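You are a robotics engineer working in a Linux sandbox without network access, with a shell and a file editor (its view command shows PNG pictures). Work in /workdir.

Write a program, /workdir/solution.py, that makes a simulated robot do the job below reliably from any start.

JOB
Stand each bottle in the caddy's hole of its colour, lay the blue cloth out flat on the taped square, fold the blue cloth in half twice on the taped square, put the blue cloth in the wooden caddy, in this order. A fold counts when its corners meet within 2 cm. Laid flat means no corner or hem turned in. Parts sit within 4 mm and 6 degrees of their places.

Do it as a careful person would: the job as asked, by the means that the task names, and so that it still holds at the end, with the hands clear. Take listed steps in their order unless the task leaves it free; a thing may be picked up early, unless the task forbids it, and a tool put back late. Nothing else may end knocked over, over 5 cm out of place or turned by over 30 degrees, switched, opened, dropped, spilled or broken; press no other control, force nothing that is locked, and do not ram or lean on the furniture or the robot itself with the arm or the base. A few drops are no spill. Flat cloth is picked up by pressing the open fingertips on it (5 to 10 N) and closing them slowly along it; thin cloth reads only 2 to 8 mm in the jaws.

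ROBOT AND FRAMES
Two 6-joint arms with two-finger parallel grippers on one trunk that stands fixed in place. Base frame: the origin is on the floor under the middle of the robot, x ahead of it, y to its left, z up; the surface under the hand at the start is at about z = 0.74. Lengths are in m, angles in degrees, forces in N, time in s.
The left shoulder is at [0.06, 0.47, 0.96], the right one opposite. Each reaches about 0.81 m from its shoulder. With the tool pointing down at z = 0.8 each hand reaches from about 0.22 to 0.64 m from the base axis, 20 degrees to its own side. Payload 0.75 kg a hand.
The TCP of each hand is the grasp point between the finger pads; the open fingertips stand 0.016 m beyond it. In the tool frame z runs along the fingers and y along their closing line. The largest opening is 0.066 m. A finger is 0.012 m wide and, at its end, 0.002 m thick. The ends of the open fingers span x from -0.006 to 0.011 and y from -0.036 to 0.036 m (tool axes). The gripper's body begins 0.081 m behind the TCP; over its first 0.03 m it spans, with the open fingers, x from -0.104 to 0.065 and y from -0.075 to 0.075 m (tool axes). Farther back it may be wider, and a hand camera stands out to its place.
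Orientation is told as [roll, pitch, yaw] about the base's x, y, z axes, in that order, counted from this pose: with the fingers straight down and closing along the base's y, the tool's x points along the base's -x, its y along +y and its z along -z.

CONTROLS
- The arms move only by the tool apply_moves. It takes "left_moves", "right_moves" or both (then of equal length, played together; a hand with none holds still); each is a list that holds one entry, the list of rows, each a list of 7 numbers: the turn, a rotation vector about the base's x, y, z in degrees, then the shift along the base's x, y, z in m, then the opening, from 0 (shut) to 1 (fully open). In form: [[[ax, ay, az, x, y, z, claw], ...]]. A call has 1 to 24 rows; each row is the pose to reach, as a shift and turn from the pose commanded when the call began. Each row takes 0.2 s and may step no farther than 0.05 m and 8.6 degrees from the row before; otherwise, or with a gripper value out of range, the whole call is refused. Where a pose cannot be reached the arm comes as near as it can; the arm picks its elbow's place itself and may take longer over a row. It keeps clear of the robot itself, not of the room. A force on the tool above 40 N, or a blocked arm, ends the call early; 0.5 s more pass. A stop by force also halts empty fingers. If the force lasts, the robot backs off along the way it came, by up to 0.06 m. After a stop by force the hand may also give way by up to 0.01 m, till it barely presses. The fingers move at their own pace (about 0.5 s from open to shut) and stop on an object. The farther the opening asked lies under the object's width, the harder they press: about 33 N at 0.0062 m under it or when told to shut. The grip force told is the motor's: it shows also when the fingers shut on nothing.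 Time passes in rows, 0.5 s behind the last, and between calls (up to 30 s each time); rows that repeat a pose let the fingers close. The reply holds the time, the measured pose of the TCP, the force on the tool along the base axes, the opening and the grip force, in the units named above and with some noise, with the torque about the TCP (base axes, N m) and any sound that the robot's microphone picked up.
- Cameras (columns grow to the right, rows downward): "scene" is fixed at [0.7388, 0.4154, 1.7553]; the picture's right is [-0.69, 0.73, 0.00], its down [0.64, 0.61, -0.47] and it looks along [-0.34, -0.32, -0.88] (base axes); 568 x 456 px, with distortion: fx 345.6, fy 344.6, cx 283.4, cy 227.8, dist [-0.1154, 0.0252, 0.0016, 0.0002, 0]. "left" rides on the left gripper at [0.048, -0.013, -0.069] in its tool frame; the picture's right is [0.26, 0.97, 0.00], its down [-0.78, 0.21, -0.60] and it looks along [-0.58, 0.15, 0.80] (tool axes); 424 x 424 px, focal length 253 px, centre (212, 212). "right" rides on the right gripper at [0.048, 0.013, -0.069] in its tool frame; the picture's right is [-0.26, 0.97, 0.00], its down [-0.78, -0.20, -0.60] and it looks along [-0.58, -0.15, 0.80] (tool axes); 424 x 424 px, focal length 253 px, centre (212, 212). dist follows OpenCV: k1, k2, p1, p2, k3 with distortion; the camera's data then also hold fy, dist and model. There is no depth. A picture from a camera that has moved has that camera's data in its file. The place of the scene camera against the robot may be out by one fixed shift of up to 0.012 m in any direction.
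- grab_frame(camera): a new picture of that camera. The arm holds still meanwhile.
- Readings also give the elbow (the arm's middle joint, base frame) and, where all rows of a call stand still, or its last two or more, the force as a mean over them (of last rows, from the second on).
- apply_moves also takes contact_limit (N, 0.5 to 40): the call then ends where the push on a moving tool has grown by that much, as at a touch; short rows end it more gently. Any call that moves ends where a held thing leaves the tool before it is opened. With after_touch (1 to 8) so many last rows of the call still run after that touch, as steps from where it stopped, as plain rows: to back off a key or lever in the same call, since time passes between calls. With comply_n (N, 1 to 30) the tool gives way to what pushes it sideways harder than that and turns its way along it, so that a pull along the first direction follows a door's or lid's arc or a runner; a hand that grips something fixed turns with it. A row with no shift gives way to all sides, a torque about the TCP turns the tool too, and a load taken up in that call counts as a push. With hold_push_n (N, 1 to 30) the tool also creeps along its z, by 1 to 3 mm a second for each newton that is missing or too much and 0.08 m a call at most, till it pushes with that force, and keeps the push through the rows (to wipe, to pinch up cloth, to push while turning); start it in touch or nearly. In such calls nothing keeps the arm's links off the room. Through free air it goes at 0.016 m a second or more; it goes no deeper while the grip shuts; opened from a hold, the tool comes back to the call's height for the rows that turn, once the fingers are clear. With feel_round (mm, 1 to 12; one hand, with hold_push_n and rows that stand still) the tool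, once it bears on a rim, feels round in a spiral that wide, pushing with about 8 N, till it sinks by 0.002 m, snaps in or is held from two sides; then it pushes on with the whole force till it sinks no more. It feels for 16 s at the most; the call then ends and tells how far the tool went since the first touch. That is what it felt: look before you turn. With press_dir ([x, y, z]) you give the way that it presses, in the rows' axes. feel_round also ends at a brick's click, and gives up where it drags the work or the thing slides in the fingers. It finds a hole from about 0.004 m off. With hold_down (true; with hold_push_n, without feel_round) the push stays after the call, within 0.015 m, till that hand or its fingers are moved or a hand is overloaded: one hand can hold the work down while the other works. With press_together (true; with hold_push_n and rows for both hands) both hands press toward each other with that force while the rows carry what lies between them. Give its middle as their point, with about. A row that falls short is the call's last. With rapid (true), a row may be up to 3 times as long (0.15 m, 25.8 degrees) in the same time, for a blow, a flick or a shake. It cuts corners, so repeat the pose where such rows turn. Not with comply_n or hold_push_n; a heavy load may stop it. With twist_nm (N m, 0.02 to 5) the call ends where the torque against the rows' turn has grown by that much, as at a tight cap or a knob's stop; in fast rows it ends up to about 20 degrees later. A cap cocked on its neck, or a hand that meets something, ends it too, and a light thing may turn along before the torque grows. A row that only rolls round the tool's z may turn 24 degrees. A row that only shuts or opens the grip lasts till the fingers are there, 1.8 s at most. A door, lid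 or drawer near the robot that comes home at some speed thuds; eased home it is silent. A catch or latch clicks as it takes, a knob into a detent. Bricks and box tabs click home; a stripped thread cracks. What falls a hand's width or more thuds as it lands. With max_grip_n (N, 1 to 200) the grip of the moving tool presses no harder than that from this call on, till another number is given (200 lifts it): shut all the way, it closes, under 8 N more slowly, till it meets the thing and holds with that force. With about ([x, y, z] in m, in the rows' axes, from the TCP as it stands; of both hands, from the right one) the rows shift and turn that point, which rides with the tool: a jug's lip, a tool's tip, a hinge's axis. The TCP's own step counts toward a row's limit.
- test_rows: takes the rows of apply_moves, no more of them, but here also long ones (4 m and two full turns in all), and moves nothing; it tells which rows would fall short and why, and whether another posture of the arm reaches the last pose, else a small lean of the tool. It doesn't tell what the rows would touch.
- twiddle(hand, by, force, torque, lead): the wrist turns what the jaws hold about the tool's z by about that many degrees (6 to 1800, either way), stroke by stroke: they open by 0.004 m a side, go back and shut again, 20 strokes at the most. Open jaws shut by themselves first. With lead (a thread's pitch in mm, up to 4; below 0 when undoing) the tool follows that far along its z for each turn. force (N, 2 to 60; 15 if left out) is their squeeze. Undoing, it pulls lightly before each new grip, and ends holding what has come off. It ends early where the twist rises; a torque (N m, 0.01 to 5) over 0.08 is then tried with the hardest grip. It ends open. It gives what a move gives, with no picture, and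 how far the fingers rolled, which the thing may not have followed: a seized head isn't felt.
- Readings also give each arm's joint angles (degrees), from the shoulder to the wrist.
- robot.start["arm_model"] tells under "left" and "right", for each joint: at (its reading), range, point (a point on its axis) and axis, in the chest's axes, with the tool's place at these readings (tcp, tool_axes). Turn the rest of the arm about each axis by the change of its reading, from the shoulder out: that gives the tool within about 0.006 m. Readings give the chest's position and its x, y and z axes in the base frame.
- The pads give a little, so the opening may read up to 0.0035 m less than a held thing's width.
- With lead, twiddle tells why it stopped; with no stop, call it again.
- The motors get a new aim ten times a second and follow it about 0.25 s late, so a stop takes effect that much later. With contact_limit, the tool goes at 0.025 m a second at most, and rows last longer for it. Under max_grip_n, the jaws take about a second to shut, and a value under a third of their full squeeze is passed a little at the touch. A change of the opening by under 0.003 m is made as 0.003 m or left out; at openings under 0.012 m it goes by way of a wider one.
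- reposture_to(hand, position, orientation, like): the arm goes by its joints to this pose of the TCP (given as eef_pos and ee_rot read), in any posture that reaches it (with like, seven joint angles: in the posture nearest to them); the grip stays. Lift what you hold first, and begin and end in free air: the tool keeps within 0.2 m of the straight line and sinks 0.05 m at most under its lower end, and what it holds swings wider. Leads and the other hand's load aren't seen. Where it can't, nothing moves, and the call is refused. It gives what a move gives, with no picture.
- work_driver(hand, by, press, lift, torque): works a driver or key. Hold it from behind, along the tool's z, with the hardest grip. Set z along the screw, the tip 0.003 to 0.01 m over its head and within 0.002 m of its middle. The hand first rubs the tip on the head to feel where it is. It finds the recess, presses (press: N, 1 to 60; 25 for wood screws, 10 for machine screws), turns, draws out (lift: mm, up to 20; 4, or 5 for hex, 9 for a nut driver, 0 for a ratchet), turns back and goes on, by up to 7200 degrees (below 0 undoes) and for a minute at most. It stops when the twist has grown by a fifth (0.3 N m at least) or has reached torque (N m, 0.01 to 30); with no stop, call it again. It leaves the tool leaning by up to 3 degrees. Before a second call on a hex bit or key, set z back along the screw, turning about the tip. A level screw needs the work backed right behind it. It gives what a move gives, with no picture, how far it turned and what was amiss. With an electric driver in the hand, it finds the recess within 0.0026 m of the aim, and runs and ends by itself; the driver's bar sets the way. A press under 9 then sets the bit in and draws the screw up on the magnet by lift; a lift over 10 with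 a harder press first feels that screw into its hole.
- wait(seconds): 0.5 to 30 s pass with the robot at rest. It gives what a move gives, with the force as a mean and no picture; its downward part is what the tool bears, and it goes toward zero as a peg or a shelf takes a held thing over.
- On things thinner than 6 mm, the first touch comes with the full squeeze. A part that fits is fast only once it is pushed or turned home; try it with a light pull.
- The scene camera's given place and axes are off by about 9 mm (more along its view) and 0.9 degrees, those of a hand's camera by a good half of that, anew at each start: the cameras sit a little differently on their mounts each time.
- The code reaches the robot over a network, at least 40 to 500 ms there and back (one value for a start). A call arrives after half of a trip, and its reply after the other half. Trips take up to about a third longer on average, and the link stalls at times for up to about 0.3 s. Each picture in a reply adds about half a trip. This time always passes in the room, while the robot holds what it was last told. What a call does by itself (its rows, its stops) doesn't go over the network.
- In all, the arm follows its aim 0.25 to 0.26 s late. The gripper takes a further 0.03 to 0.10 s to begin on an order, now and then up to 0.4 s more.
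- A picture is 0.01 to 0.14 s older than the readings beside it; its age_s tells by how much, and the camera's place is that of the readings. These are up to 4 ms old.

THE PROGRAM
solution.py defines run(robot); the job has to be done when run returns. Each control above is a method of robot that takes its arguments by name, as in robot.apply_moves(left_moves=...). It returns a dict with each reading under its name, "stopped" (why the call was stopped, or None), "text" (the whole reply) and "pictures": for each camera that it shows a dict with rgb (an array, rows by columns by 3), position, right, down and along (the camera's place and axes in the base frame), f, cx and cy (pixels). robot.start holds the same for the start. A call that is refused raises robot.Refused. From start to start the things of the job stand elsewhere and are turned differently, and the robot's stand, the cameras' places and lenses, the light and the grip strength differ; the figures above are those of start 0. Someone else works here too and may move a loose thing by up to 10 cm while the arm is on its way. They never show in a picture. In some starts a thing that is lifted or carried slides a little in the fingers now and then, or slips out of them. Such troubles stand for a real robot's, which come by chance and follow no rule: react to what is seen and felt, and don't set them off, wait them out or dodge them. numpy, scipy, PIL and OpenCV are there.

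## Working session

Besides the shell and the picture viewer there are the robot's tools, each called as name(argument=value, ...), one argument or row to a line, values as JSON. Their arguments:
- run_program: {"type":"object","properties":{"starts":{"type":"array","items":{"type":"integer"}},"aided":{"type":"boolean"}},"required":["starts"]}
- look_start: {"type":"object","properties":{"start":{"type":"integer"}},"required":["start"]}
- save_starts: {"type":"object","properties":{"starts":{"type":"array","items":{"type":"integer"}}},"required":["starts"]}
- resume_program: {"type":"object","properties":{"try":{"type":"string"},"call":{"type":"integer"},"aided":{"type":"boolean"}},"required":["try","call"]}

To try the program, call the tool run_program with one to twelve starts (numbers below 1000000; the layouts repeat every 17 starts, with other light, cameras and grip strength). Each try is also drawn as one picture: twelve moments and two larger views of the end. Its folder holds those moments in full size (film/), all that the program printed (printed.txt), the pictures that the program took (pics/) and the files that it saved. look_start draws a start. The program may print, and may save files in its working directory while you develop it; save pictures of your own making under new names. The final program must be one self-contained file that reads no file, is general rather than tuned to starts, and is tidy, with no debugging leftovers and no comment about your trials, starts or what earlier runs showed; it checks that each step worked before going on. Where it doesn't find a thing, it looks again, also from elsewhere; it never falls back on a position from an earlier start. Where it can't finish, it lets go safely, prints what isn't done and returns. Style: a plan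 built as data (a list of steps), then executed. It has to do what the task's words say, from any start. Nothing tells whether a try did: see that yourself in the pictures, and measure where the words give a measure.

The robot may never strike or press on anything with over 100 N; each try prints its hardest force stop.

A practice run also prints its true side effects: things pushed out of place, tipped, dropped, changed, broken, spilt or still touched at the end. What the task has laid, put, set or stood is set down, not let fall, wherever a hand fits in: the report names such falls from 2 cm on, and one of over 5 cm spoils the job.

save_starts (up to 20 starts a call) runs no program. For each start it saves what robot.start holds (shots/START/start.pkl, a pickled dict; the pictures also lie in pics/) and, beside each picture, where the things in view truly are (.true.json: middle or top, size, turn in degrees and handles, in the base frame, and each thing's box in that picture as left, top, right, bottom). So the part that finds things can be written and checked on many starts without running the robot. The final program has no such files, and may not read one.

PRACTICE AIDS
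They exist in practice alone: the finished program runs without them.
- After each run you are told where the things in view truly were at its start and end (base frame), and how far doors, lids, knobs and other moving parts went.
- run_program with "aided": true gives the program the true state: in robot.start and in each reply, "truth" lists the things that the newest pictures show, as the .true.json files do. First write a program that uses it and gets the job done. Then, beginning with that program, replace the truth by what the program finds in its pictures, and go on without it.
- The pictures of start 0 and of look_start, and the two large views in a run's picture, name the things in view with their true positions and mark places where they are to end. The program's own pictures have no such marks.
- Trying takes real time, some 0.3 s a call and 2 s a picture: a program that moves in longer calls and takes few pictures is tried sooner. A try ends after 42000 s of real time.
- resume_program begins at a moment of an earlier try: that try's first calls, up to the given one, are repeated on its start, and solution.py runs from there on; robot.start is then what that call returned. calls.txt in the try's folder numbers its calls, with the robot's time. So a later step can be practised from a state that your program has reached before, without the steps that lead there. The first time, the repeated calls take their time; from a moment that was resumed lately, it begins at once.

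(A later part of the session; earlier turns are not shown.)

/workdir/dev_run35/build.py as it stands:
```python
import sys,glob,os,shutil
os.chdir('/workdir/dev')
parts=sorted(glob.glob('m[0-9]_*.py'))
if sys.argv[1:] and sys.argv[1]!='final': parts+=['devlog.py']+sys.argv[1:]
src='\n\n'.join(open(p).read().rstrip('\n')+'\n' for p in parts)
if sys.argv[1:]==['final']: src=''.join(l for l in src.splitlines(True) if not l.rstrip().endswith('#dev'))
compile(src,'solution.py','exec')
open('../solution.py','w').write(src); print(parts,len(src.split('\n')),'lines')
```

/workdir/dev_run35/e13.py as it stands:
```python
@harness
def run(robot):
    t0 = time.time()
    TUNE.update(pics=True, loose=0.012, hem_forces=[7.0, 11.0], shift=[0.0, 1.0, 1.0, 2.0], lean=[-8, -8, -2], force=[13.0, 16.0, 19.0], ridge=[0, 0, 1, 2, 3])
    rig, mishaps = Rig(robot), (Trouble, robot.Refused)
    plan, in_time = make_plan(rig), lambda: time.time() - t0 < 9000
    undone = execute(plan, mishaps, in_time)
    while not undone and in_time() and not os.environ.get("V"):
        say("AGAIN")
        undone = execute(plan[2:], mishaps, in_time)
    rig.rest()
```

View /workdir/tmp/sheet.png

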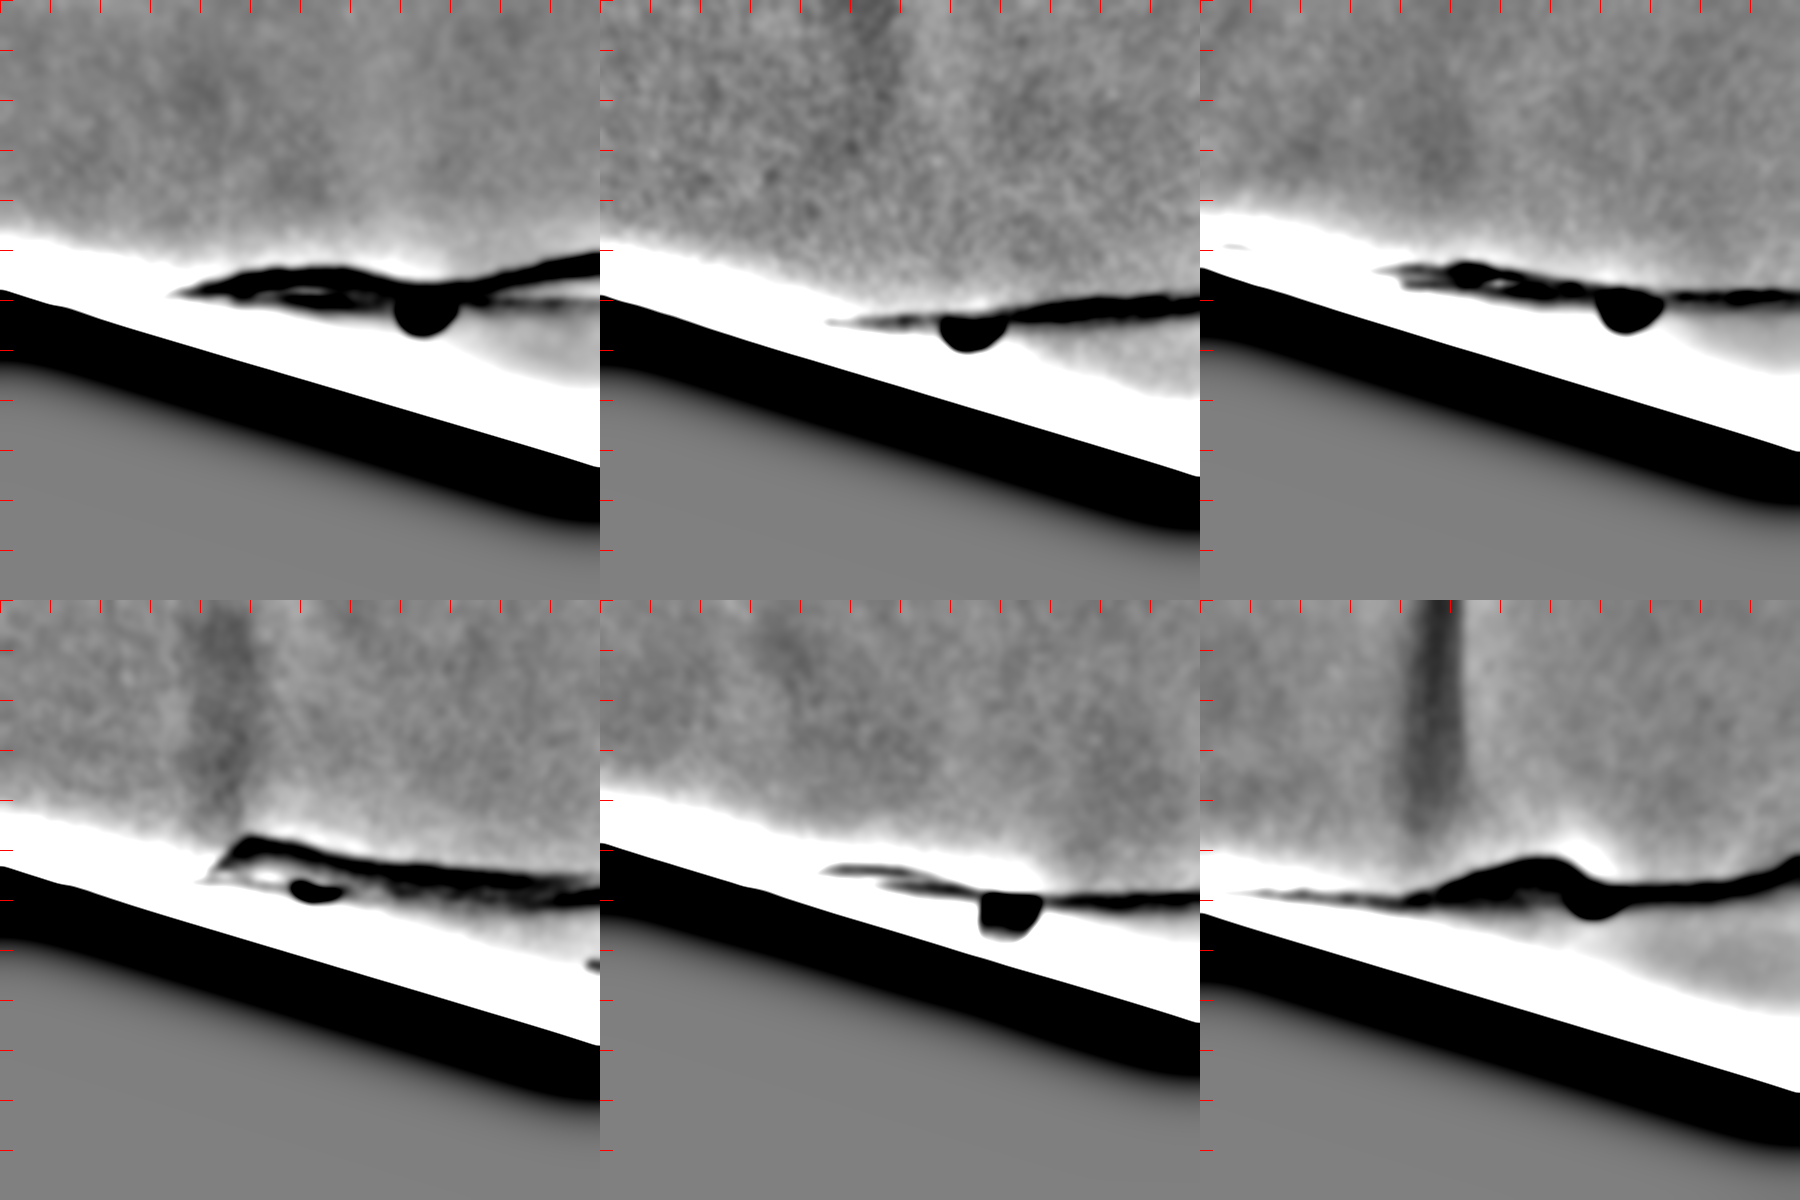

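```bash
cd /workdir/dev; wc -l m*.py e13.py e15.py e16.py devlog.py build.py; cat m5_cloth.py
```

```text
   720 m1_core.py
   329 m2_see_bottles.py
   129 m3_see_cloth.py
   273 m4_bottles.py
   595 m5_cloth.py
    67 m6_plan.py
    80 mock.py
    11 e13.py
    73 e15.py
   121 e16.py
   129 devlog.py
     8 build.py
  2535 total
# ---------------------------------------------------------------- handling the cloth

HOVER, HANG = 0.09, 0.37
PRESS, FIRM_PRESS, CLOTH_GRIP, LAYER = 7.0, 15.0, 16.0, 0.002
LEANS = (0, 8, 16, 24, 32, -8, -16)
# A pinch leaves a crease, and a creased corner curls: so the cloth is taken this far from its corners.
OFF_CORNER, HEM_BITE, TIP_BITE = 0.035, 0.028, 0.03
# A ridge is pinched up that far from the cloth's edge and that wide; the later ones are tried after a miss.
RIDGES = ((0.02, 0.039), (0.028, 0.046), (0.02, 0.054))
DOUBLE_RIDGES = ((0.02, 0.062), (0.02, 0.066), (0.02, 0.058))
# The first fold is laid down turned by so much, so that both arms reach the second.
FOLD_HEADING = -22.0
# Where the left hand goes to look for the cloth, and the right hand likewise: place and heading.
SEARCH = (((-0.05, 0.3), 0), ((-0.05, 0.12), -30), ((-0.08, 0.5), 40))


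class Miss(Trouble):
    """A pinch has not caught the cloth as it should."""


def overlooking(hand):
    return to([-0.08, SIDE[hand] * 0.21, TABLE + 0.35], tool(-SIDE[hand] * 90, 10), 1.0)


def tilted(R, way, degrees):
    """The axes R with the wrist swung toward the heading way."""
    return exp_rot(np.radians(degrees) * np.r_[along(way + 90), 0]) @ R


class Pinch:
    """Where and how a hand presses its open fingertips down, inset from a place on the cloth's edge."""

    def __init__(self, arm, edge, outward, inset, opening, yaw, lean, layers):
        self.arm, self.hand, self.edge, self.outward, self.inset = arm, arm.name, edge, outward, inset
        self.opening, self.yaw, self.lean, self.layers = opening, yaw, lean, layers
        self.R, self.vertex, self.berth = tool(yaw, lean), None, 0.0
        # How hard it presses, how far the hand follows the outer finger, and how thick the catch may read.
        self.force, self.sweep, self.most = PRESS, 0.0, JAW
        # The opening down to which it presses so, and how far the fingertips rise before they shut.
        self.narrow, self.rise = 0.013, 0.0

    @property
    def place(self):
        return self.edge - self.inset * self.outward

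    @cached_property
    def shape(self):
        return hand_shape(at(self.place), self.R, self.opening)

    @property
    def awkwardness(self):
        return abs(self.lean) / 20 + max(0.0, abs(wrap(self.yaw - self.arm.facing(self.place))) - 100) / 40


class EdgePinch(Pinch):
    """One fingertip on the table beside the cloth's edge, the other bite inside it. sense: which finger is outside."""

    def __init__(self, arm, edge, outward, bite, sense, lean, layers=1, vertex=None, margin=0.02):
        opening = min(JAW, bite + margin)
        super().__init__(arm, edge, outward, bite - opening / 2, opening, heading(outward) - 90 * sense, lean, layers)
        self.R, self.bite, self.vertex = tilted(self.R, heading(outward), 1 + layers), bite, vertex


class RidgePinch(Pinch):
    """Both fingertips on the cloth, on either side of a line that is to become a fold."""

    def __init__(self, arm, edge, outward, ridge, yaw, lean, layers=1):
        super().__init__(arm, edge, outward, *ridge, yaw, lean, layers)
        self.berth = 0.02
        if layers > 1:
            # Fingers that shut while they press would drag the upper layer over the lower one.
            self.narrow, self.rise, self.most = 0.024, 0.005, 0.007


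def easiest(pinches):
    if not pinches:
        raise Trouble("the cloth is out of reach")
    return min(pinches, key=lambda pinch: pinch.awkwardness)


class Carry:
    """The hands that hold the cloth, moved as one. way: the heading across the held edge or ridge."""

    def __init__(self, arms, way, stretch=0.0):
        self.middle, self.way = np.mean([arm.aim[0][:2] for arm in arms], 0), way
        self.holds = {}
        for arm in arms:
            offset = np.r_[arm.aim[0][:2] - self.middle, 0]
            self.holds[arm.name] = offset + stretch / 2 * unit(offset), arm.aim[1]

    def leg(self, middle, height, way, tilt=0.0, step=0.025):
        turn = exp_rot(np.radians(way - self.way) * UP)
        return leg(step, **{hand: to(at(middle, height) + turn @ offset, tilted(turn @ R, way, tilt))
                            for hand, (offset, R) in self.holds.items()})

    def hoist(self, height, goal, way, tilt=0.0):
        """The legs that lift the cloth till it hangs free, and swing it round to a place."""
        shares = np.linspace(0, 1, 5)
        return [self.leg(self.middle, 0.5 * height, self.way),
                *(self.leg(self.middle + s * (goal - self.middle), height, self.way + s * (way - self.way), s * tilt) for s in shares),
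                leg(rows=2, **{hand: to() for hand in self.holds})]


class Cloth:
    """Both hands' work on the cloth."""

    def __init__(self, rig, bottles):
        self.rig, self.bottles, self.arms = rig, bottles, rig.arms
        self.chance = np.random.default_rng(0)
        self.chance = np.random.default_rng(START)  #dev
        self.seen, self.seen_at, self.flat_sides = None, None, CLOTH
        # In a row: pinches that caught nothing, spreads, and spreads that came out nearly flat.
        self.misses, self.spreads, self.near_misses = 0, 0, 0

    @property
    def leniency(self):
        """How much more than at first a result may be off, once the work has gone on for long."""
        return 0.006 * max(0.0, self.rig.time / 1000 - 1.8)

    # Looking.

    def outline(self):
        """The cloth on and around the square, seen anew if a hand has moved since."""
        if self.seen_at != self.rig.moves:
            self.move(leg(**{hand: overlooking(hand) for hand in HANDS}), leg(rows=2, left=to(), right=to()))
            self.seen, self.seen_at = Outline([self.rig.look(hand) for hand in HANDS]), self.rig.moves
            report_cloth(self.seen)  #dev
        return self.seen

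    def find(self):
        """The cloth wherever it lies."""
        heap = Outline([self.rig.look("scene")], (0.05, 0.0), 0.65)
        for place, yaw in SEARCH:
            if heap.area > HEAP_AREA:
                break
            self.move(leg(**{h: to(at(np.array(place) * [1, SIDE[h]], 0.35), tool(SIDE[h] * yaw), 1.0) for h in HANDS}),
                      leg(left=to(), right=to()))
            heap = max((Outline([self.rig.look(h)], (0.05, 0.0), 0.65) for h in HANDS), key=lambda found: found.area)
        if heap.area < HEAP_AREA:
            raise Trouble("the blue cloth is not to be seen")
        return heap

    def aim_anew(self, pinch):
        """Corrects a pinch by a look from close above."""
        near = Outline([self.rig.look(pinch.hand)], pinch.place, 0.16)
        SPY.log[-1]["tag"] = "hover"  #dev
        if pinch.vertex is not None:
            shifts = [v.place - pinch.vertex.place for v in near.vertices if v.outward @ pinch.vertex.outward > 0.8]
            shift = min(shifts, key=np.linalg.norm, default=np.ones(2))
            if np.linalg.norm(shift) < 0.018:
                pinch.edge = pinch.edge + shift
                say("   vertex shift", pinch.hand, np.round(shift * 1000, 1))  #dev
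                return
        steps = np.arange(0.025, -0.025, -0.001)
        inside = [step for step in steps if near.found and near.depth(pinch.edge + step * pinch.outward) > 0]
        say("   edge shift", pinch.hand, np.round(inside[:1], 3))  #dev
        if not inside or inside[0] == steps[0]:
            raise Trouble("the cloth's edge is not where it was")
        pinch.edge = pinch.edge + inside[0] * pinch.outward

    # Pinching.

    def feasible(self, pinches):
        """Those of the pinches that the arm can make clear of the caddy and its bottles."""
        return [pinch for pinch in pinches if pinch.place[0] > TABLE_EDGE + 0.02 and self.is_clear(pinch.shape)
                and all(pinch.arm.reaches(at(pinch.place, height), pinch.R) for height in (0, 0.04))]

    def edge_pinches(self, hand, edge, outward, bite, sense, **more):
        return self.feasible(EdgePinch(self.arms[hand], edge, outward, bite, sense, lean, **more) for lean in LEANS)

    def is_clear(self, shape):
        caddy, low = self.bottles.caddy, shape[shape[:, 2] < TABLE + RIM + 0.008, :2]
        return self.bottles.clearance(shape) > 0.012 and not (caddy.covers(low, 0.008) & ~caddy.in_tray(low, -0.008)).any()

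    def holds(self, hand):
        return self.arms[hand].claw < 0.01 and self.arms[hand].opening > 0.0004

    def check_holds(self, hands):
        if not all(self.holds(hand) for hand in hands):
            raise Trouble("the cloth is not in the fingers")

    def approach(self, *pinches):
        """Goes over the places to pinch and looks at them again."""
        self.move(leg(**{p.hand: to(at(p.place + p.berth * p.outward, HOVER), p.R, 1.0) for p in pinches}),
                  leg(**{p.hand: to() for p in pinches}))
        for pinch in pinches:
            self.aim_anew(pinch)

    def move(self, *legs, free=True, **options):
        """Plays the legs with cloth in the fingers, and goes on where the robot takes its settling for a loss."""
        paths = self.rig.route(legs)
        for _ in range(4):
            try:
                return self.rig.follow(paths, free, **options)
            except Stopped as stop:
                if "left the tool" not in str(stop):
                    raise
            gaps = sum(cdist([self.arms[hand].aim[0]], [waypoint[0] for waypoint in path])[0] for hand, path in paths.items())
            paths = {hand: path[-1 - gaps[::-1].argmin():] for hand, path in paths.items()}
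        raise Trouble("the cloth keeps slipping")

    def take(self, *pinches):
        """Presses the open fingertips down, shuts them slowly and lifts a little."""
        hands = [pinch.hand for pinch in pinches]

        def goals(height=0.0, shut=0.0, push=None):
            floors = {p: p.layers * LAYER / 2 + CADDY_FLOOR * self.bottles.caddy.in_tray(p.place) for p in pinches}
            return {p.hand: to(at(p.place - p.sweep * shut * p.opening / 2 * p.outward, floors[p] + height), p.R,
                               (1 - shut) * p.opening / JAW, push[p.hand] if push else 0.0) for p in pinches}

        self.misses += 1
        self.move(leg(0.03, **goals(0.02)), leg(0.01, **goals(0.007)))
        self.rig.settle(hands, 0.0015)
        self.move(leg(**goals()), free=False)
        push = self.rig.press({p.hand: p.force for p in pinches})
        start = {p.hand: (p.arm.pose()[0], p.arm.force[2]) for p in pinches}  #dev
        stage = lambda tag: TUNE["pics"] and pinches[0].layers in (2, 4) and [self.rig.look(p.hand, tag) for p in pinches]  #dev
        stage("pressed")  #dev
        narrow, rise = 1 - pinches[0].narrow / pinches[0].opening, pinches[0].rise
        self.move(leg(rows=5, **goals(0.0, narrow, push)), free=False, max_grip_n=200)
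        light = {p.hand: push[p.hand] * PRESS / p.force for p in pinches}
        stage("narrow")  #dev
        for _ in range(5 if rise else 0):
            self.move(leg(rows=2, **goals(rise, narrow)))
            say("   risen", [np.round((p.arm.pose()[0] - at(p.place)) * 1000, 1).tolist() for p in pinches], [p.arm.force[2] for p in pinches])  #dev
            if all(p.arm.pose()[0][2] > p.arm.aim[0][2] - rise / 3 for p in pinches):
                break
        rise and stage("risen")  #dev
        for share in (0.0, 0.0) if rise else (1.0, 0.5, 0.0):
            shut = goals(rise, 1.0, {hand: share * light[hand] for hand in hands})
            self.move(leg(**shut), leg(rows=2, **shut), free=False, max_grip_n=CLOTH_GRIP)
            if all(p.arm.opening < 0.003 + p.layers * LAYER for p in pinches):
                break
            say("   reshut", [p.arm.opening for p in pinches])  #dev
        for p in pinches:  #dev
            say("   shut", p.hand, "lean", p.lean, "op", round(p.arm.opening * 1000, 1), "grip", p.arm.grip, "off", np.round((start[p.hand][0] - at(p.place)) * 1000, 1), "slid", np.round((p.arm.pose()[0] - start[p.hand][0])[:2] * 1000, 1), "F", start[p.hand][1], p.arm.force[2])  #dev
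        stage("shut")  #dev
        if not all(self.holds(p.hand) and p.arm.opening < p.most for p in pinches):
            self.move(leg(rows=2, **goals(rise, narrow)), leg(rows=3, **goals(0.0, narrow, light)), leg(rows=5, **goals(push=light)),
                      leg(**goals(push=light)), leg(0.015, **goals(0.03)), free=False)
            raise Miss("the fingers have not caught the cloth")
        self.move(leg(0.012, rows=2, **{h: to(at(self.arms[h].pose()[0], 0.026), claw=0.0) for h in hands}))
        for pinch in pinches:  #dev
            TUNE["pics"] and (self.rig.look(pinch.hand, "up"), report_hold(pinch))  #dev
        self.check_holds(hands)
        self.misses = 0

    def let_go(self, hands):
        """Opens the fingers a little and draws them off the cloth, the way they point."""
        def drawn(back, rise, more):
            return {h: to(self.arms[h].aim[0] - back * self.arms[h].pose()[1][:, 2] + rise * UP,
                          claw=(self.arms[h].opening + more) / JAW) for h in hands}

        say("   set", cloth_mm(), spread_of(), "tilt", [np.round(np.degrees(np.arcsin(self.arms[h].pose()[1][:2, 2]))).tolist() for h in hands])  #dev
        self.move(leg(rows=2, **drawn(0, 0.002, 0.012)), leg(**{h: to() for h in hands}), leg(0.012, **drawn(0.035, 0.002, 0.012)),
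                  leg(0.03, **drawn(0.05, 0.06, 0.028)), free=False)

    def heap_on_square(self, hand):
        """Carries the cloth that hangs from one hand to the square, and draws it out there."""
        mirror = [1, SIDE[hand]]
        self.move(leg(0.03, **{hand: to(at(self.arms[hand].aim[0], 0.3))}), leg(**{OTHER[hand]: resting(OTHER[hand])}),
                  leg(**{hand: to(at(np.array([-0.1, -0.05]) * mirror, 0.27), tool(-45 * SIDE[hand]))}),
                  leg(0.035, **{hand: to(at(np.array([0.03, 0.05]) * mirror, 0.05))}),
                  leg(0.03, **{hand: to(at(np.array([0.07, 0.08]) * mirror, 0.02))}))
        self.let_go([hand])

    def set_free(self):
        """Lays down what the hands still hold, and lifts them off."""
        holding = [hand for hand in HANDS if self.holds(hand)]
        places = {hand: self.arms[hand].aim[0] for hand in HANDS}
        empty = {h: to(at(places[h], max(0.14, places[h][2] - TABLE)), claw=1.0) for h in HANDS if h not in holding}
        if empty:
            self.move(leg(rows=2, **{h: to(claw=max(self.arms[h].claw, 0.5)) for h in empty}), leg(0.03, **empty))
        if len(holding) == 1:
            self.move(leg(**{h: to(at(places[h], max(0.25, places[h][2] - TABLE))) for h in empty}), leg(**{h: resting(h) for h in empty}))
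        if len(holding) == 1 and (places[holding[0]][2] > TABLE + 0.1 or (np.abs(places[holding[0]][:2]) > SQUARE_HALF).any()):
            self.heap_on_square(holding[0])
< truncated lines 292-366 >
...pinch)
                   for vertex in sorted(outline.vertices, key=lambda v: v.unlike_corner)[:5]
                   for hand in HANDS for cost, pinch in self.tip_pinches(hand, vertex)]
        return min(options, key=lambda option: option[0], default=(0, None))[1]

    def second_hold(self, holder, outline):
        """Where the free hand takes the trailing cloth, and how long the trail is."""
        p, R = holder.pose()
        length = np.linalg.norm(outline.points - p[:2], axis=1).max() if outline.found else 0.0
        options = []
        for vertex in outline.vertices:
            span, flaw = dist(vertex.place, p[:2]), min(vertex.unlike_corner, 4.0) / 2
            dislike = flaw + 60 * (length - span)
            if length > 0.29:
                dislike = min(dislike + 1.5, 2 * flaw + 60 * max(0.0, span - 0.265) + 100 * max(0.0, 0.21 - span))
            if dislike < 6:
                options += [(dislike + cost / 3, pinch) for cost, pinch in self.tip_pinches(OTHER[holder.name], vertex)
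                            if cdist(pinch.shape, hand_shape(p, R)).min() > 0.035]
        if not options:
            raise Trouble("the trailing cloth shows no tip to take")
        return min(options, key=lambda option: option[0])[1], length

    def open_up(self, held):
        """Passes the cloth from hand to hand by its lowest tip till both hold it far apart, and lays it out."""
        say("OPEN UP", held.hand, np.round(held.edge, 3), round(held.vertex.unlike_corner, 1))  #dev
        self.move(leg(**{OTHER[held.hand]: resting(OTHER[held.hand])}))
        self.approach(held)
        self.take(held)
        for passes in range(4):
            second, length = self.second_hold(held.arm, self.trail(held.hand))
            report_hold(held); say("TRAIL", round(length, 3), (np.round(second.edge, 3), round(dist(second.edge, held.arm.pose()[0][:2]), 3), round(second.vertex.angle), round(second.vertex.unlike_corner, 1)))  #dev
            self.approach(second)
            try:
                self.take(second)
            except Miss:
                say("   second hold missed")  #dev
                if self.misses > 1 or passes == 3:
                    raise
                self.move(leg(0.03, **{second.hand: to(at(second.place, HOVER))}))
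                continue
            if length > 0.24 or passes == 3:
                break
            self.let_go([held.hand])
            held = second
        carry = self.hang_taut(dict.fromkeys(HANDS, tool(0)), 0.36)
        self.move(*self.draw_in(carry, 0.25, 0.0, 0.04, 0), carry.leg([0.11, 0], 0.03, 0), free=False)
        self.let_go(HANDS)

    def hang_taut(self, axes, widest):
        """Lets the cloth hang between both hands beyond the table's edge, and draws them apart till it is taut."""
        arms = self.arms
        left, right = (arms[h].pose()[0][:2] for h in HANDS)
        width, turn, goal = dist(left, right) - 0.01, wrap(heading(left - right) - 90), np.array([TABLE_EDGE - 0.025, 0.0])

        def pair(middle, height, share=1.0):
            goals = {}
            for h in HANDS:
                p = at(middle + SIDE[h] * width / 2 * along(90 + (1 - share) * turn), height)
                spin = arms[h].yaw_of(at(goal), axes[h]) - arms[h].yaw_of(*arms[h].aim)
                goals[h] = to(p, between((*arms[h].aim, 0, 0), (p, axes[h], 0, 0), [share], spin)[0][1])
            return goals

        self.move(leg(0.03, **pair((left + right) / 2, 0.14, 0.0)), leg(**pair((left + right) / 4 + 0.3 * goal, 0.24, 0.5)),
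                  leg(**pair(0.6 * goal, 0.3)), leg(**pair(goal, 0.29)))
        while width < widest:
            self.check_holds(HANDS)
            width += 0.012
            self.move(leg(rows=2, **pair(goal, 0.29)), free=False)
            reached = dist(*(arms[h].pose()[0] for h in HANDS))
            say("   stretch", round(width, 3), round(reached, 3), [arms[h].force.tolist() for h in HANDS], [arms[h].opening for h in HANDS])  #dev
            if reached < width - 0.009:
                return Carry(arms.values(), 0, reached - 0.001 - width)
        return Carry(arms.values(), 0)

    def hem_pinches(self, left, right, outward):
        """The best two pinches for the hem between two corners, with how little they are liked; or None."""
        options = []
        for hand, corner, other in (("left", left, right), ("right", right, left)):
            inward = unit(other.place - corner.place)
            sense = 1 if wrap(heading(outward) - heading(inward)) > 0 else -1
            options.append(self.edge_pinches(hand, corner.place + OFF_CORNER * inward, outward, HEM_BITE, sense))
        pairs = [(sum(abs(pinch.lean - 16) / 30 for pinch in pair), pair) for pair in product(*options)
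                 if cdist(pair[0].shape, pair[1].shape).min() > 0.045]
        return min(pairs, key=lambda option: option[0], default=None)

    def best_hem(self, outline):
        """The two pinches for the likeliest hem that the hands can take, or None."""
        options = []
        for doubt, first, second in sorted(outline.hems(), key=lambda hem: hem[0])[:6]:
            outward = along(heading(second.place - first.place) - 90)
            best = self.hem_pinches(*sorted((first, second), key=lambda vertex: -vertex.place[1]), outward)
            say("  hem", round(doubt, 1), np.round(first.place, 3), np.round(second.place, 3), best and (round(best[0], 1), [p.lean for p in best[1]]))  #dev
            if best:
                options.append((doubt + best[0] / 2 + (1 + self.spreads) * self.chance.random(), best[1]))
        return min(options, key=lambda option: option[0], default=(0, None))[1]

    def spread(self, pair):
        """Takes the cloth by the ends of one hem and lays it out."""
        pair[0].force = pair[1].force = self.chance.choice(TUNE["hem_forces"])  #dev
        say("SPREAD", round(OFF_CORNER * 1000), "bite", pair[0].bite, "sense", round(wrap(pair[0].yaw - heading(pair[0].outward)) / -90), "force", pair[0].force, [np.round(p.edge, 3) for p in pair])  #dev
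        self.approach(*pair)
        self.take(*pair)
        carry = self.hang_taut({p.hand: tool(-90 * SIDE[p.hand], max(p.lean, 8)) for p in pair}, 0.277 - 2 * OFF_CORNER)
        depth = np.clip(CLOTH.sum() - dist(*(arm.pose()[0] for arm in self.arms.values())) - 2 * OFF_CORNER, *CLOTH)
        end = depth - CLOTH.mean() / 2 - pair[0].bite - 0.005
        self.move(*self.draw_in(carry, 0.25, 0.0, 0.045, 25), carry.leg([end - 0.008, 0], 0.045, 0, 25, 0.02),
                  carry.leg([end, 0], 0.035, 0, 25, 0.012), free=False)
        self.let_go(HANDS)

    def is_flat(self):
        outline, slack = self.outline(), 0.007 + 0.001 * min(self.near_misses, 3) + self.leniency / 3
        slack += TUNE["loose"] / 4  #dev
        flat = outline.found and outline.is_spread(slack) and outline.gaps.max() < 0.005 + slack and outline.is_on_square()
        if flat:
            self.flat_sides = outline.sides
        return flat

    def flatten(self):
        """Does the next thing toward a cloth that lies flat on the square."""
        outline = self.outline()
        if outline.area < HEAP_AREA or np.abs(outline.centre).max() > SQUARE_HALF.min():
            return self.fetch()
        self.near_misses += outline.is_spread(0.015)
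        hem = (self.spreads < 4 or outline.is_spread(0.015)) and outline.area > 0.42 * CLOTH.prod() and self.best_hem(outline)
        self.spreads = self.spreads + 1 if hem else 0
        if hem:
            return self.spread(hem)
        held = self.first_hold(outline)
        return self.open_up(held) if held else self.fetch()

    # Folding: the line of the fold is pinched up and lifted, so that the two halves hang together.

    def first_fold_place(self):
        """Where the middle of the halved cloth is to lie: on the square, and within the right arm's reach."""
        place, arm = np.array([-0.055, -0.022]), self.arms["right"]
        beyond = arm.overreach(at(place + 0.044 * along(FOLD_HEADING)), tool(FOLD_HEADING, -8)) + 0.004
        return place - np.clip(beyond, 0.0, 0.03) * along(arm.facing(place))

    def fold_once(self):
        say("FOLD 1", "Q"); SPY.fold_at = SPY.n  #dev
        outline, ridge = self.outline(), RIDGES[self.misses % len(RIDGES)]
        near_right, far_right, far_left, near_left = outline.box
        left, right = (near_left + far_left) / 2, (near_right + far_right) / 2
        across = unit(left - right)
        pair = (RidgePinch(self.arms["left"], left, across, ridge, heading(-across), 16),
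                RidgePinch(self.arms["right"], right, -across, ridge, heading(across), 16))
        self.approach(*pair)
        self.take(*pair)
        self.spreads = self.near_misses = 0
        carry, length = Carry(self.arms.values(), heading(across) - 90, 0.004), (outline.sides[0] - ridge[1]) / 2
        on = np.array([TABLE_EDGE + length, -0.025])
        end = self.first_fold_place() + (outline.sides[0] / 4 - ridge[1] / 2 + 0.004) * along(FOLD_HEADING)
        self.move(*carry.hoist(0.14, np.array([TABLE_EDGE - 0.033, on[1]]), 0, 25))
        self.move(*self.draw_in(carry, length, on[1], 0.02, 25),
                  *(carry.leg(on + s * (end - on), 0.02, s * FOLD_HEADING, 25, 0.018) for s in (0.3, 0.6, 0.94)),
                  carry.leg(end, 0.008, FOLD_HEADING, 25, 0.008), free=False)
        self.let_go(HANDS)

    def is_folded(self, outline, parts, slack):
        """Whether the outline is that of the flat cloth divided into parts; layers that do not meet make it larger."""
        if not outline.found:
            return False
        slack += self.leniency
        slack += TUNE["loose"]  #dev
        excess = np.sort(outline.sides) - np.sort(self.flat_sides / parts)
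        say("   excess", parts, np.round(excess * 1000, 1), "fill", round(outline.area / outline.sides.prod(), 3), "gaps", np.round(outline.gaps * 1000))  #dev
        return excess.sum() < slack and np.abs(excess).max() < slack + 0.004 and outline.area > 0.85 * outline.sides.prod()

    def is_halved(self):
        outline = self.outline()
        return self.is_folded(outline, [2, 1], 0.009) and (np.abs(outline.centre) < SQUARE_HALF - 0.06).all()

    def fold_twice(self):
        """The left hand pinches the two hems, the right hand the first fold; they lean apart so as not to touch."""
        outline, ridge = self.outline(), DOUBLE_RIDGES[self.misses % len(DOUBLE_RIDGES)]
        middles = (outline.box + np.roll(outline.box, 1, 0)) / 2
        ends = middles[::2] if dist(*middles[::2]) < dist(*middles[1::2]) else middles[1::2]
        hems, fold = sorted(ends, key=lambda end: end @ [1, -1])
        way = unit(fold - hems)
        trial = {k: self.chance.choice(TUNE[k]) for k in ("force", "ridge", "narrow")}  #dev
        ridge = DOUBLE_RIDGES[(self.misses + trial["ridge"]) % len(DOUBLE_RIDGES)]  #dev
        for lean in (-8, -4, 0, 4):
            pair = (RidgePinch(self.arms["left"], hems, -way, ridge, heading(way), 30, 2),
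                    RidgePinch(self.arms["right"], fold, way, ridge, heading(way), lean, 2))
            if pair[1].arm.reaches(at(pair[1].place), pair[1].R):
                break
        pair[0].force = pair[1].force = trial["force"]  #dev
        pair[0].narrow = trial["narrow"]  #dev
        say("FOLD 2", np.round(hems, 3), np.round(fold, 3), round(heading(way)), "lean", lean, "ridge", ridge, "force", trial["force"], "narrow", trial["narrow"])  #dev
        self.approach(*pair)
        self.take(*pair)
        self.move(leg(right=to(R=tool(heading(way), -10))))
        length, carry = (outline.sides.max() - ridge[1]) / 2, Carry(self.arms.values(), heading(-way) - 90, 0.004)
        self.move(*carry.hoist(length + 0.03, np.array([TABLE_EDGE - 0.033, 0.0]), 0, 25))
        self.move(*self.draw_in(carry, length, 0.0, 0.022, 25), carry.leg([-0.006, 0], 0.022, 0, 25, 0.018),
                  carry.leg([0, 0], 0.011, 0, 25, 0.008), free=False)
        self.let_go(HANDS)

    def is_quartered(self):
        return self.is_folded(self.outline(), [2, 2], 0.007)

    # Putting it away.

    def stow(self):
        """Takes the folded cloth by its last fold and draws it over the caddy's rim into the tray."""
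        say("STOW")  #dev
        near_right, far_right, far_left, near_left = self.outline().box
        edge, outward = (far_left + far_right) / 2, unit(far_right - near_right)
        TUNE["pics"] and close_up(self, near_left, "corner")  #dev
        self.move(leg(left=resting("left")))
        self.bottles.find_caddy_again()
        caddy = self.bottles.caddy
        pinch = easiest(self.edge_pinches("right", edge, outward, 0.034, -1, layers=4, margin=0.01))
        pinch = easiest(self.edge_pinches("right", edge, outward, self.chance.choice(TUNE["bite"]), -1, layers=4, margin=0.01)); say("   bite", pinch.bite)  #dev
        pinch.sweep = 1.0
        self.approach(pinch)
        self.take(pinch)
        length, way = dist(far_right, near_right) - pinch.bite, caddy.yaw - 90
        carry = Carry([pinch.arm], heading(outward))

        def station(advance, height, tilt, step=0.016):
            return carry.leg(caddy.tray + advance * along(way), height, way, tilt, step)

        # The bend that takes the cloth, trailing on the table, to the front of the tray.
        ends = np.array([carry.middle, carry.middle + 0.07 * outward, caddy.tray - 0.33 * along(way), caddy.tray - 0.2 * along(way)])
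        bend = [carry.leg(np.array([(1 - s) ** 3, 3 * s * (1 - s) ** 2, 3 * s * s * (1 - s), s ** 3]) @ ends, 0.028,
                          carry.way + (way - carry.way) * s ** 1.5, min(25, 80 * s), 0.016) for s in np.linspace(0.1, 1, 10)]
        self.move(*bend, station(-0.15, RIM + 0.033, 25))
        TUNE["pics"] and (self.rig.look("right", "hangr"), say("   hang", cloth_mm(), spread_of()))  #dev
        self.check_holds(["right"])
        self.move(station(-0.09, RIM + 0.033, 25), station(-0.03, 0.042, 25), station(length / 2 - 0.016, 0.03, 25),
                  station(length / 2 - 0.008, CADDY_FLOOR + 0.01, 25, 0.008), free=False)
        self.let_go(["right"])

    def is_stowed(self):
        """Whether the cloth lies in the tray, and is still folded as it was."""
        if self.seen_at == self.rig.moves and self.outline().area > HEAP_AREA and self.outline().is_on_square():
            return False
        caddy = self.bottles.caddy
        views = [self.bottles.look_from(caddy.tray - 0.06 * along(yaw), 0.26, yaw) for yaw in (caddy.yaw - 90, caddy.yaw + 90)]
        outline = Outline(views, caddy.tray, 0.2, CADDY_FLOOR + LAYER)
        SPY.log[-1]["tag"], SPY.log[-2]["tag"] = "end", "end2"; say("END", cloth_mm(), spread_of(), outline.found and (np.round(outline.sides, 3), np.round(outline.gaps, 3)))  #dev
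        TUNE["pics"] and outline.found and close_up(self, outline.box[2], "corner2")  #dev
        return self.is_folded(outline, [2, 2], 0.012) and caddy.in_tray(outline.points, 0.004).all()
```

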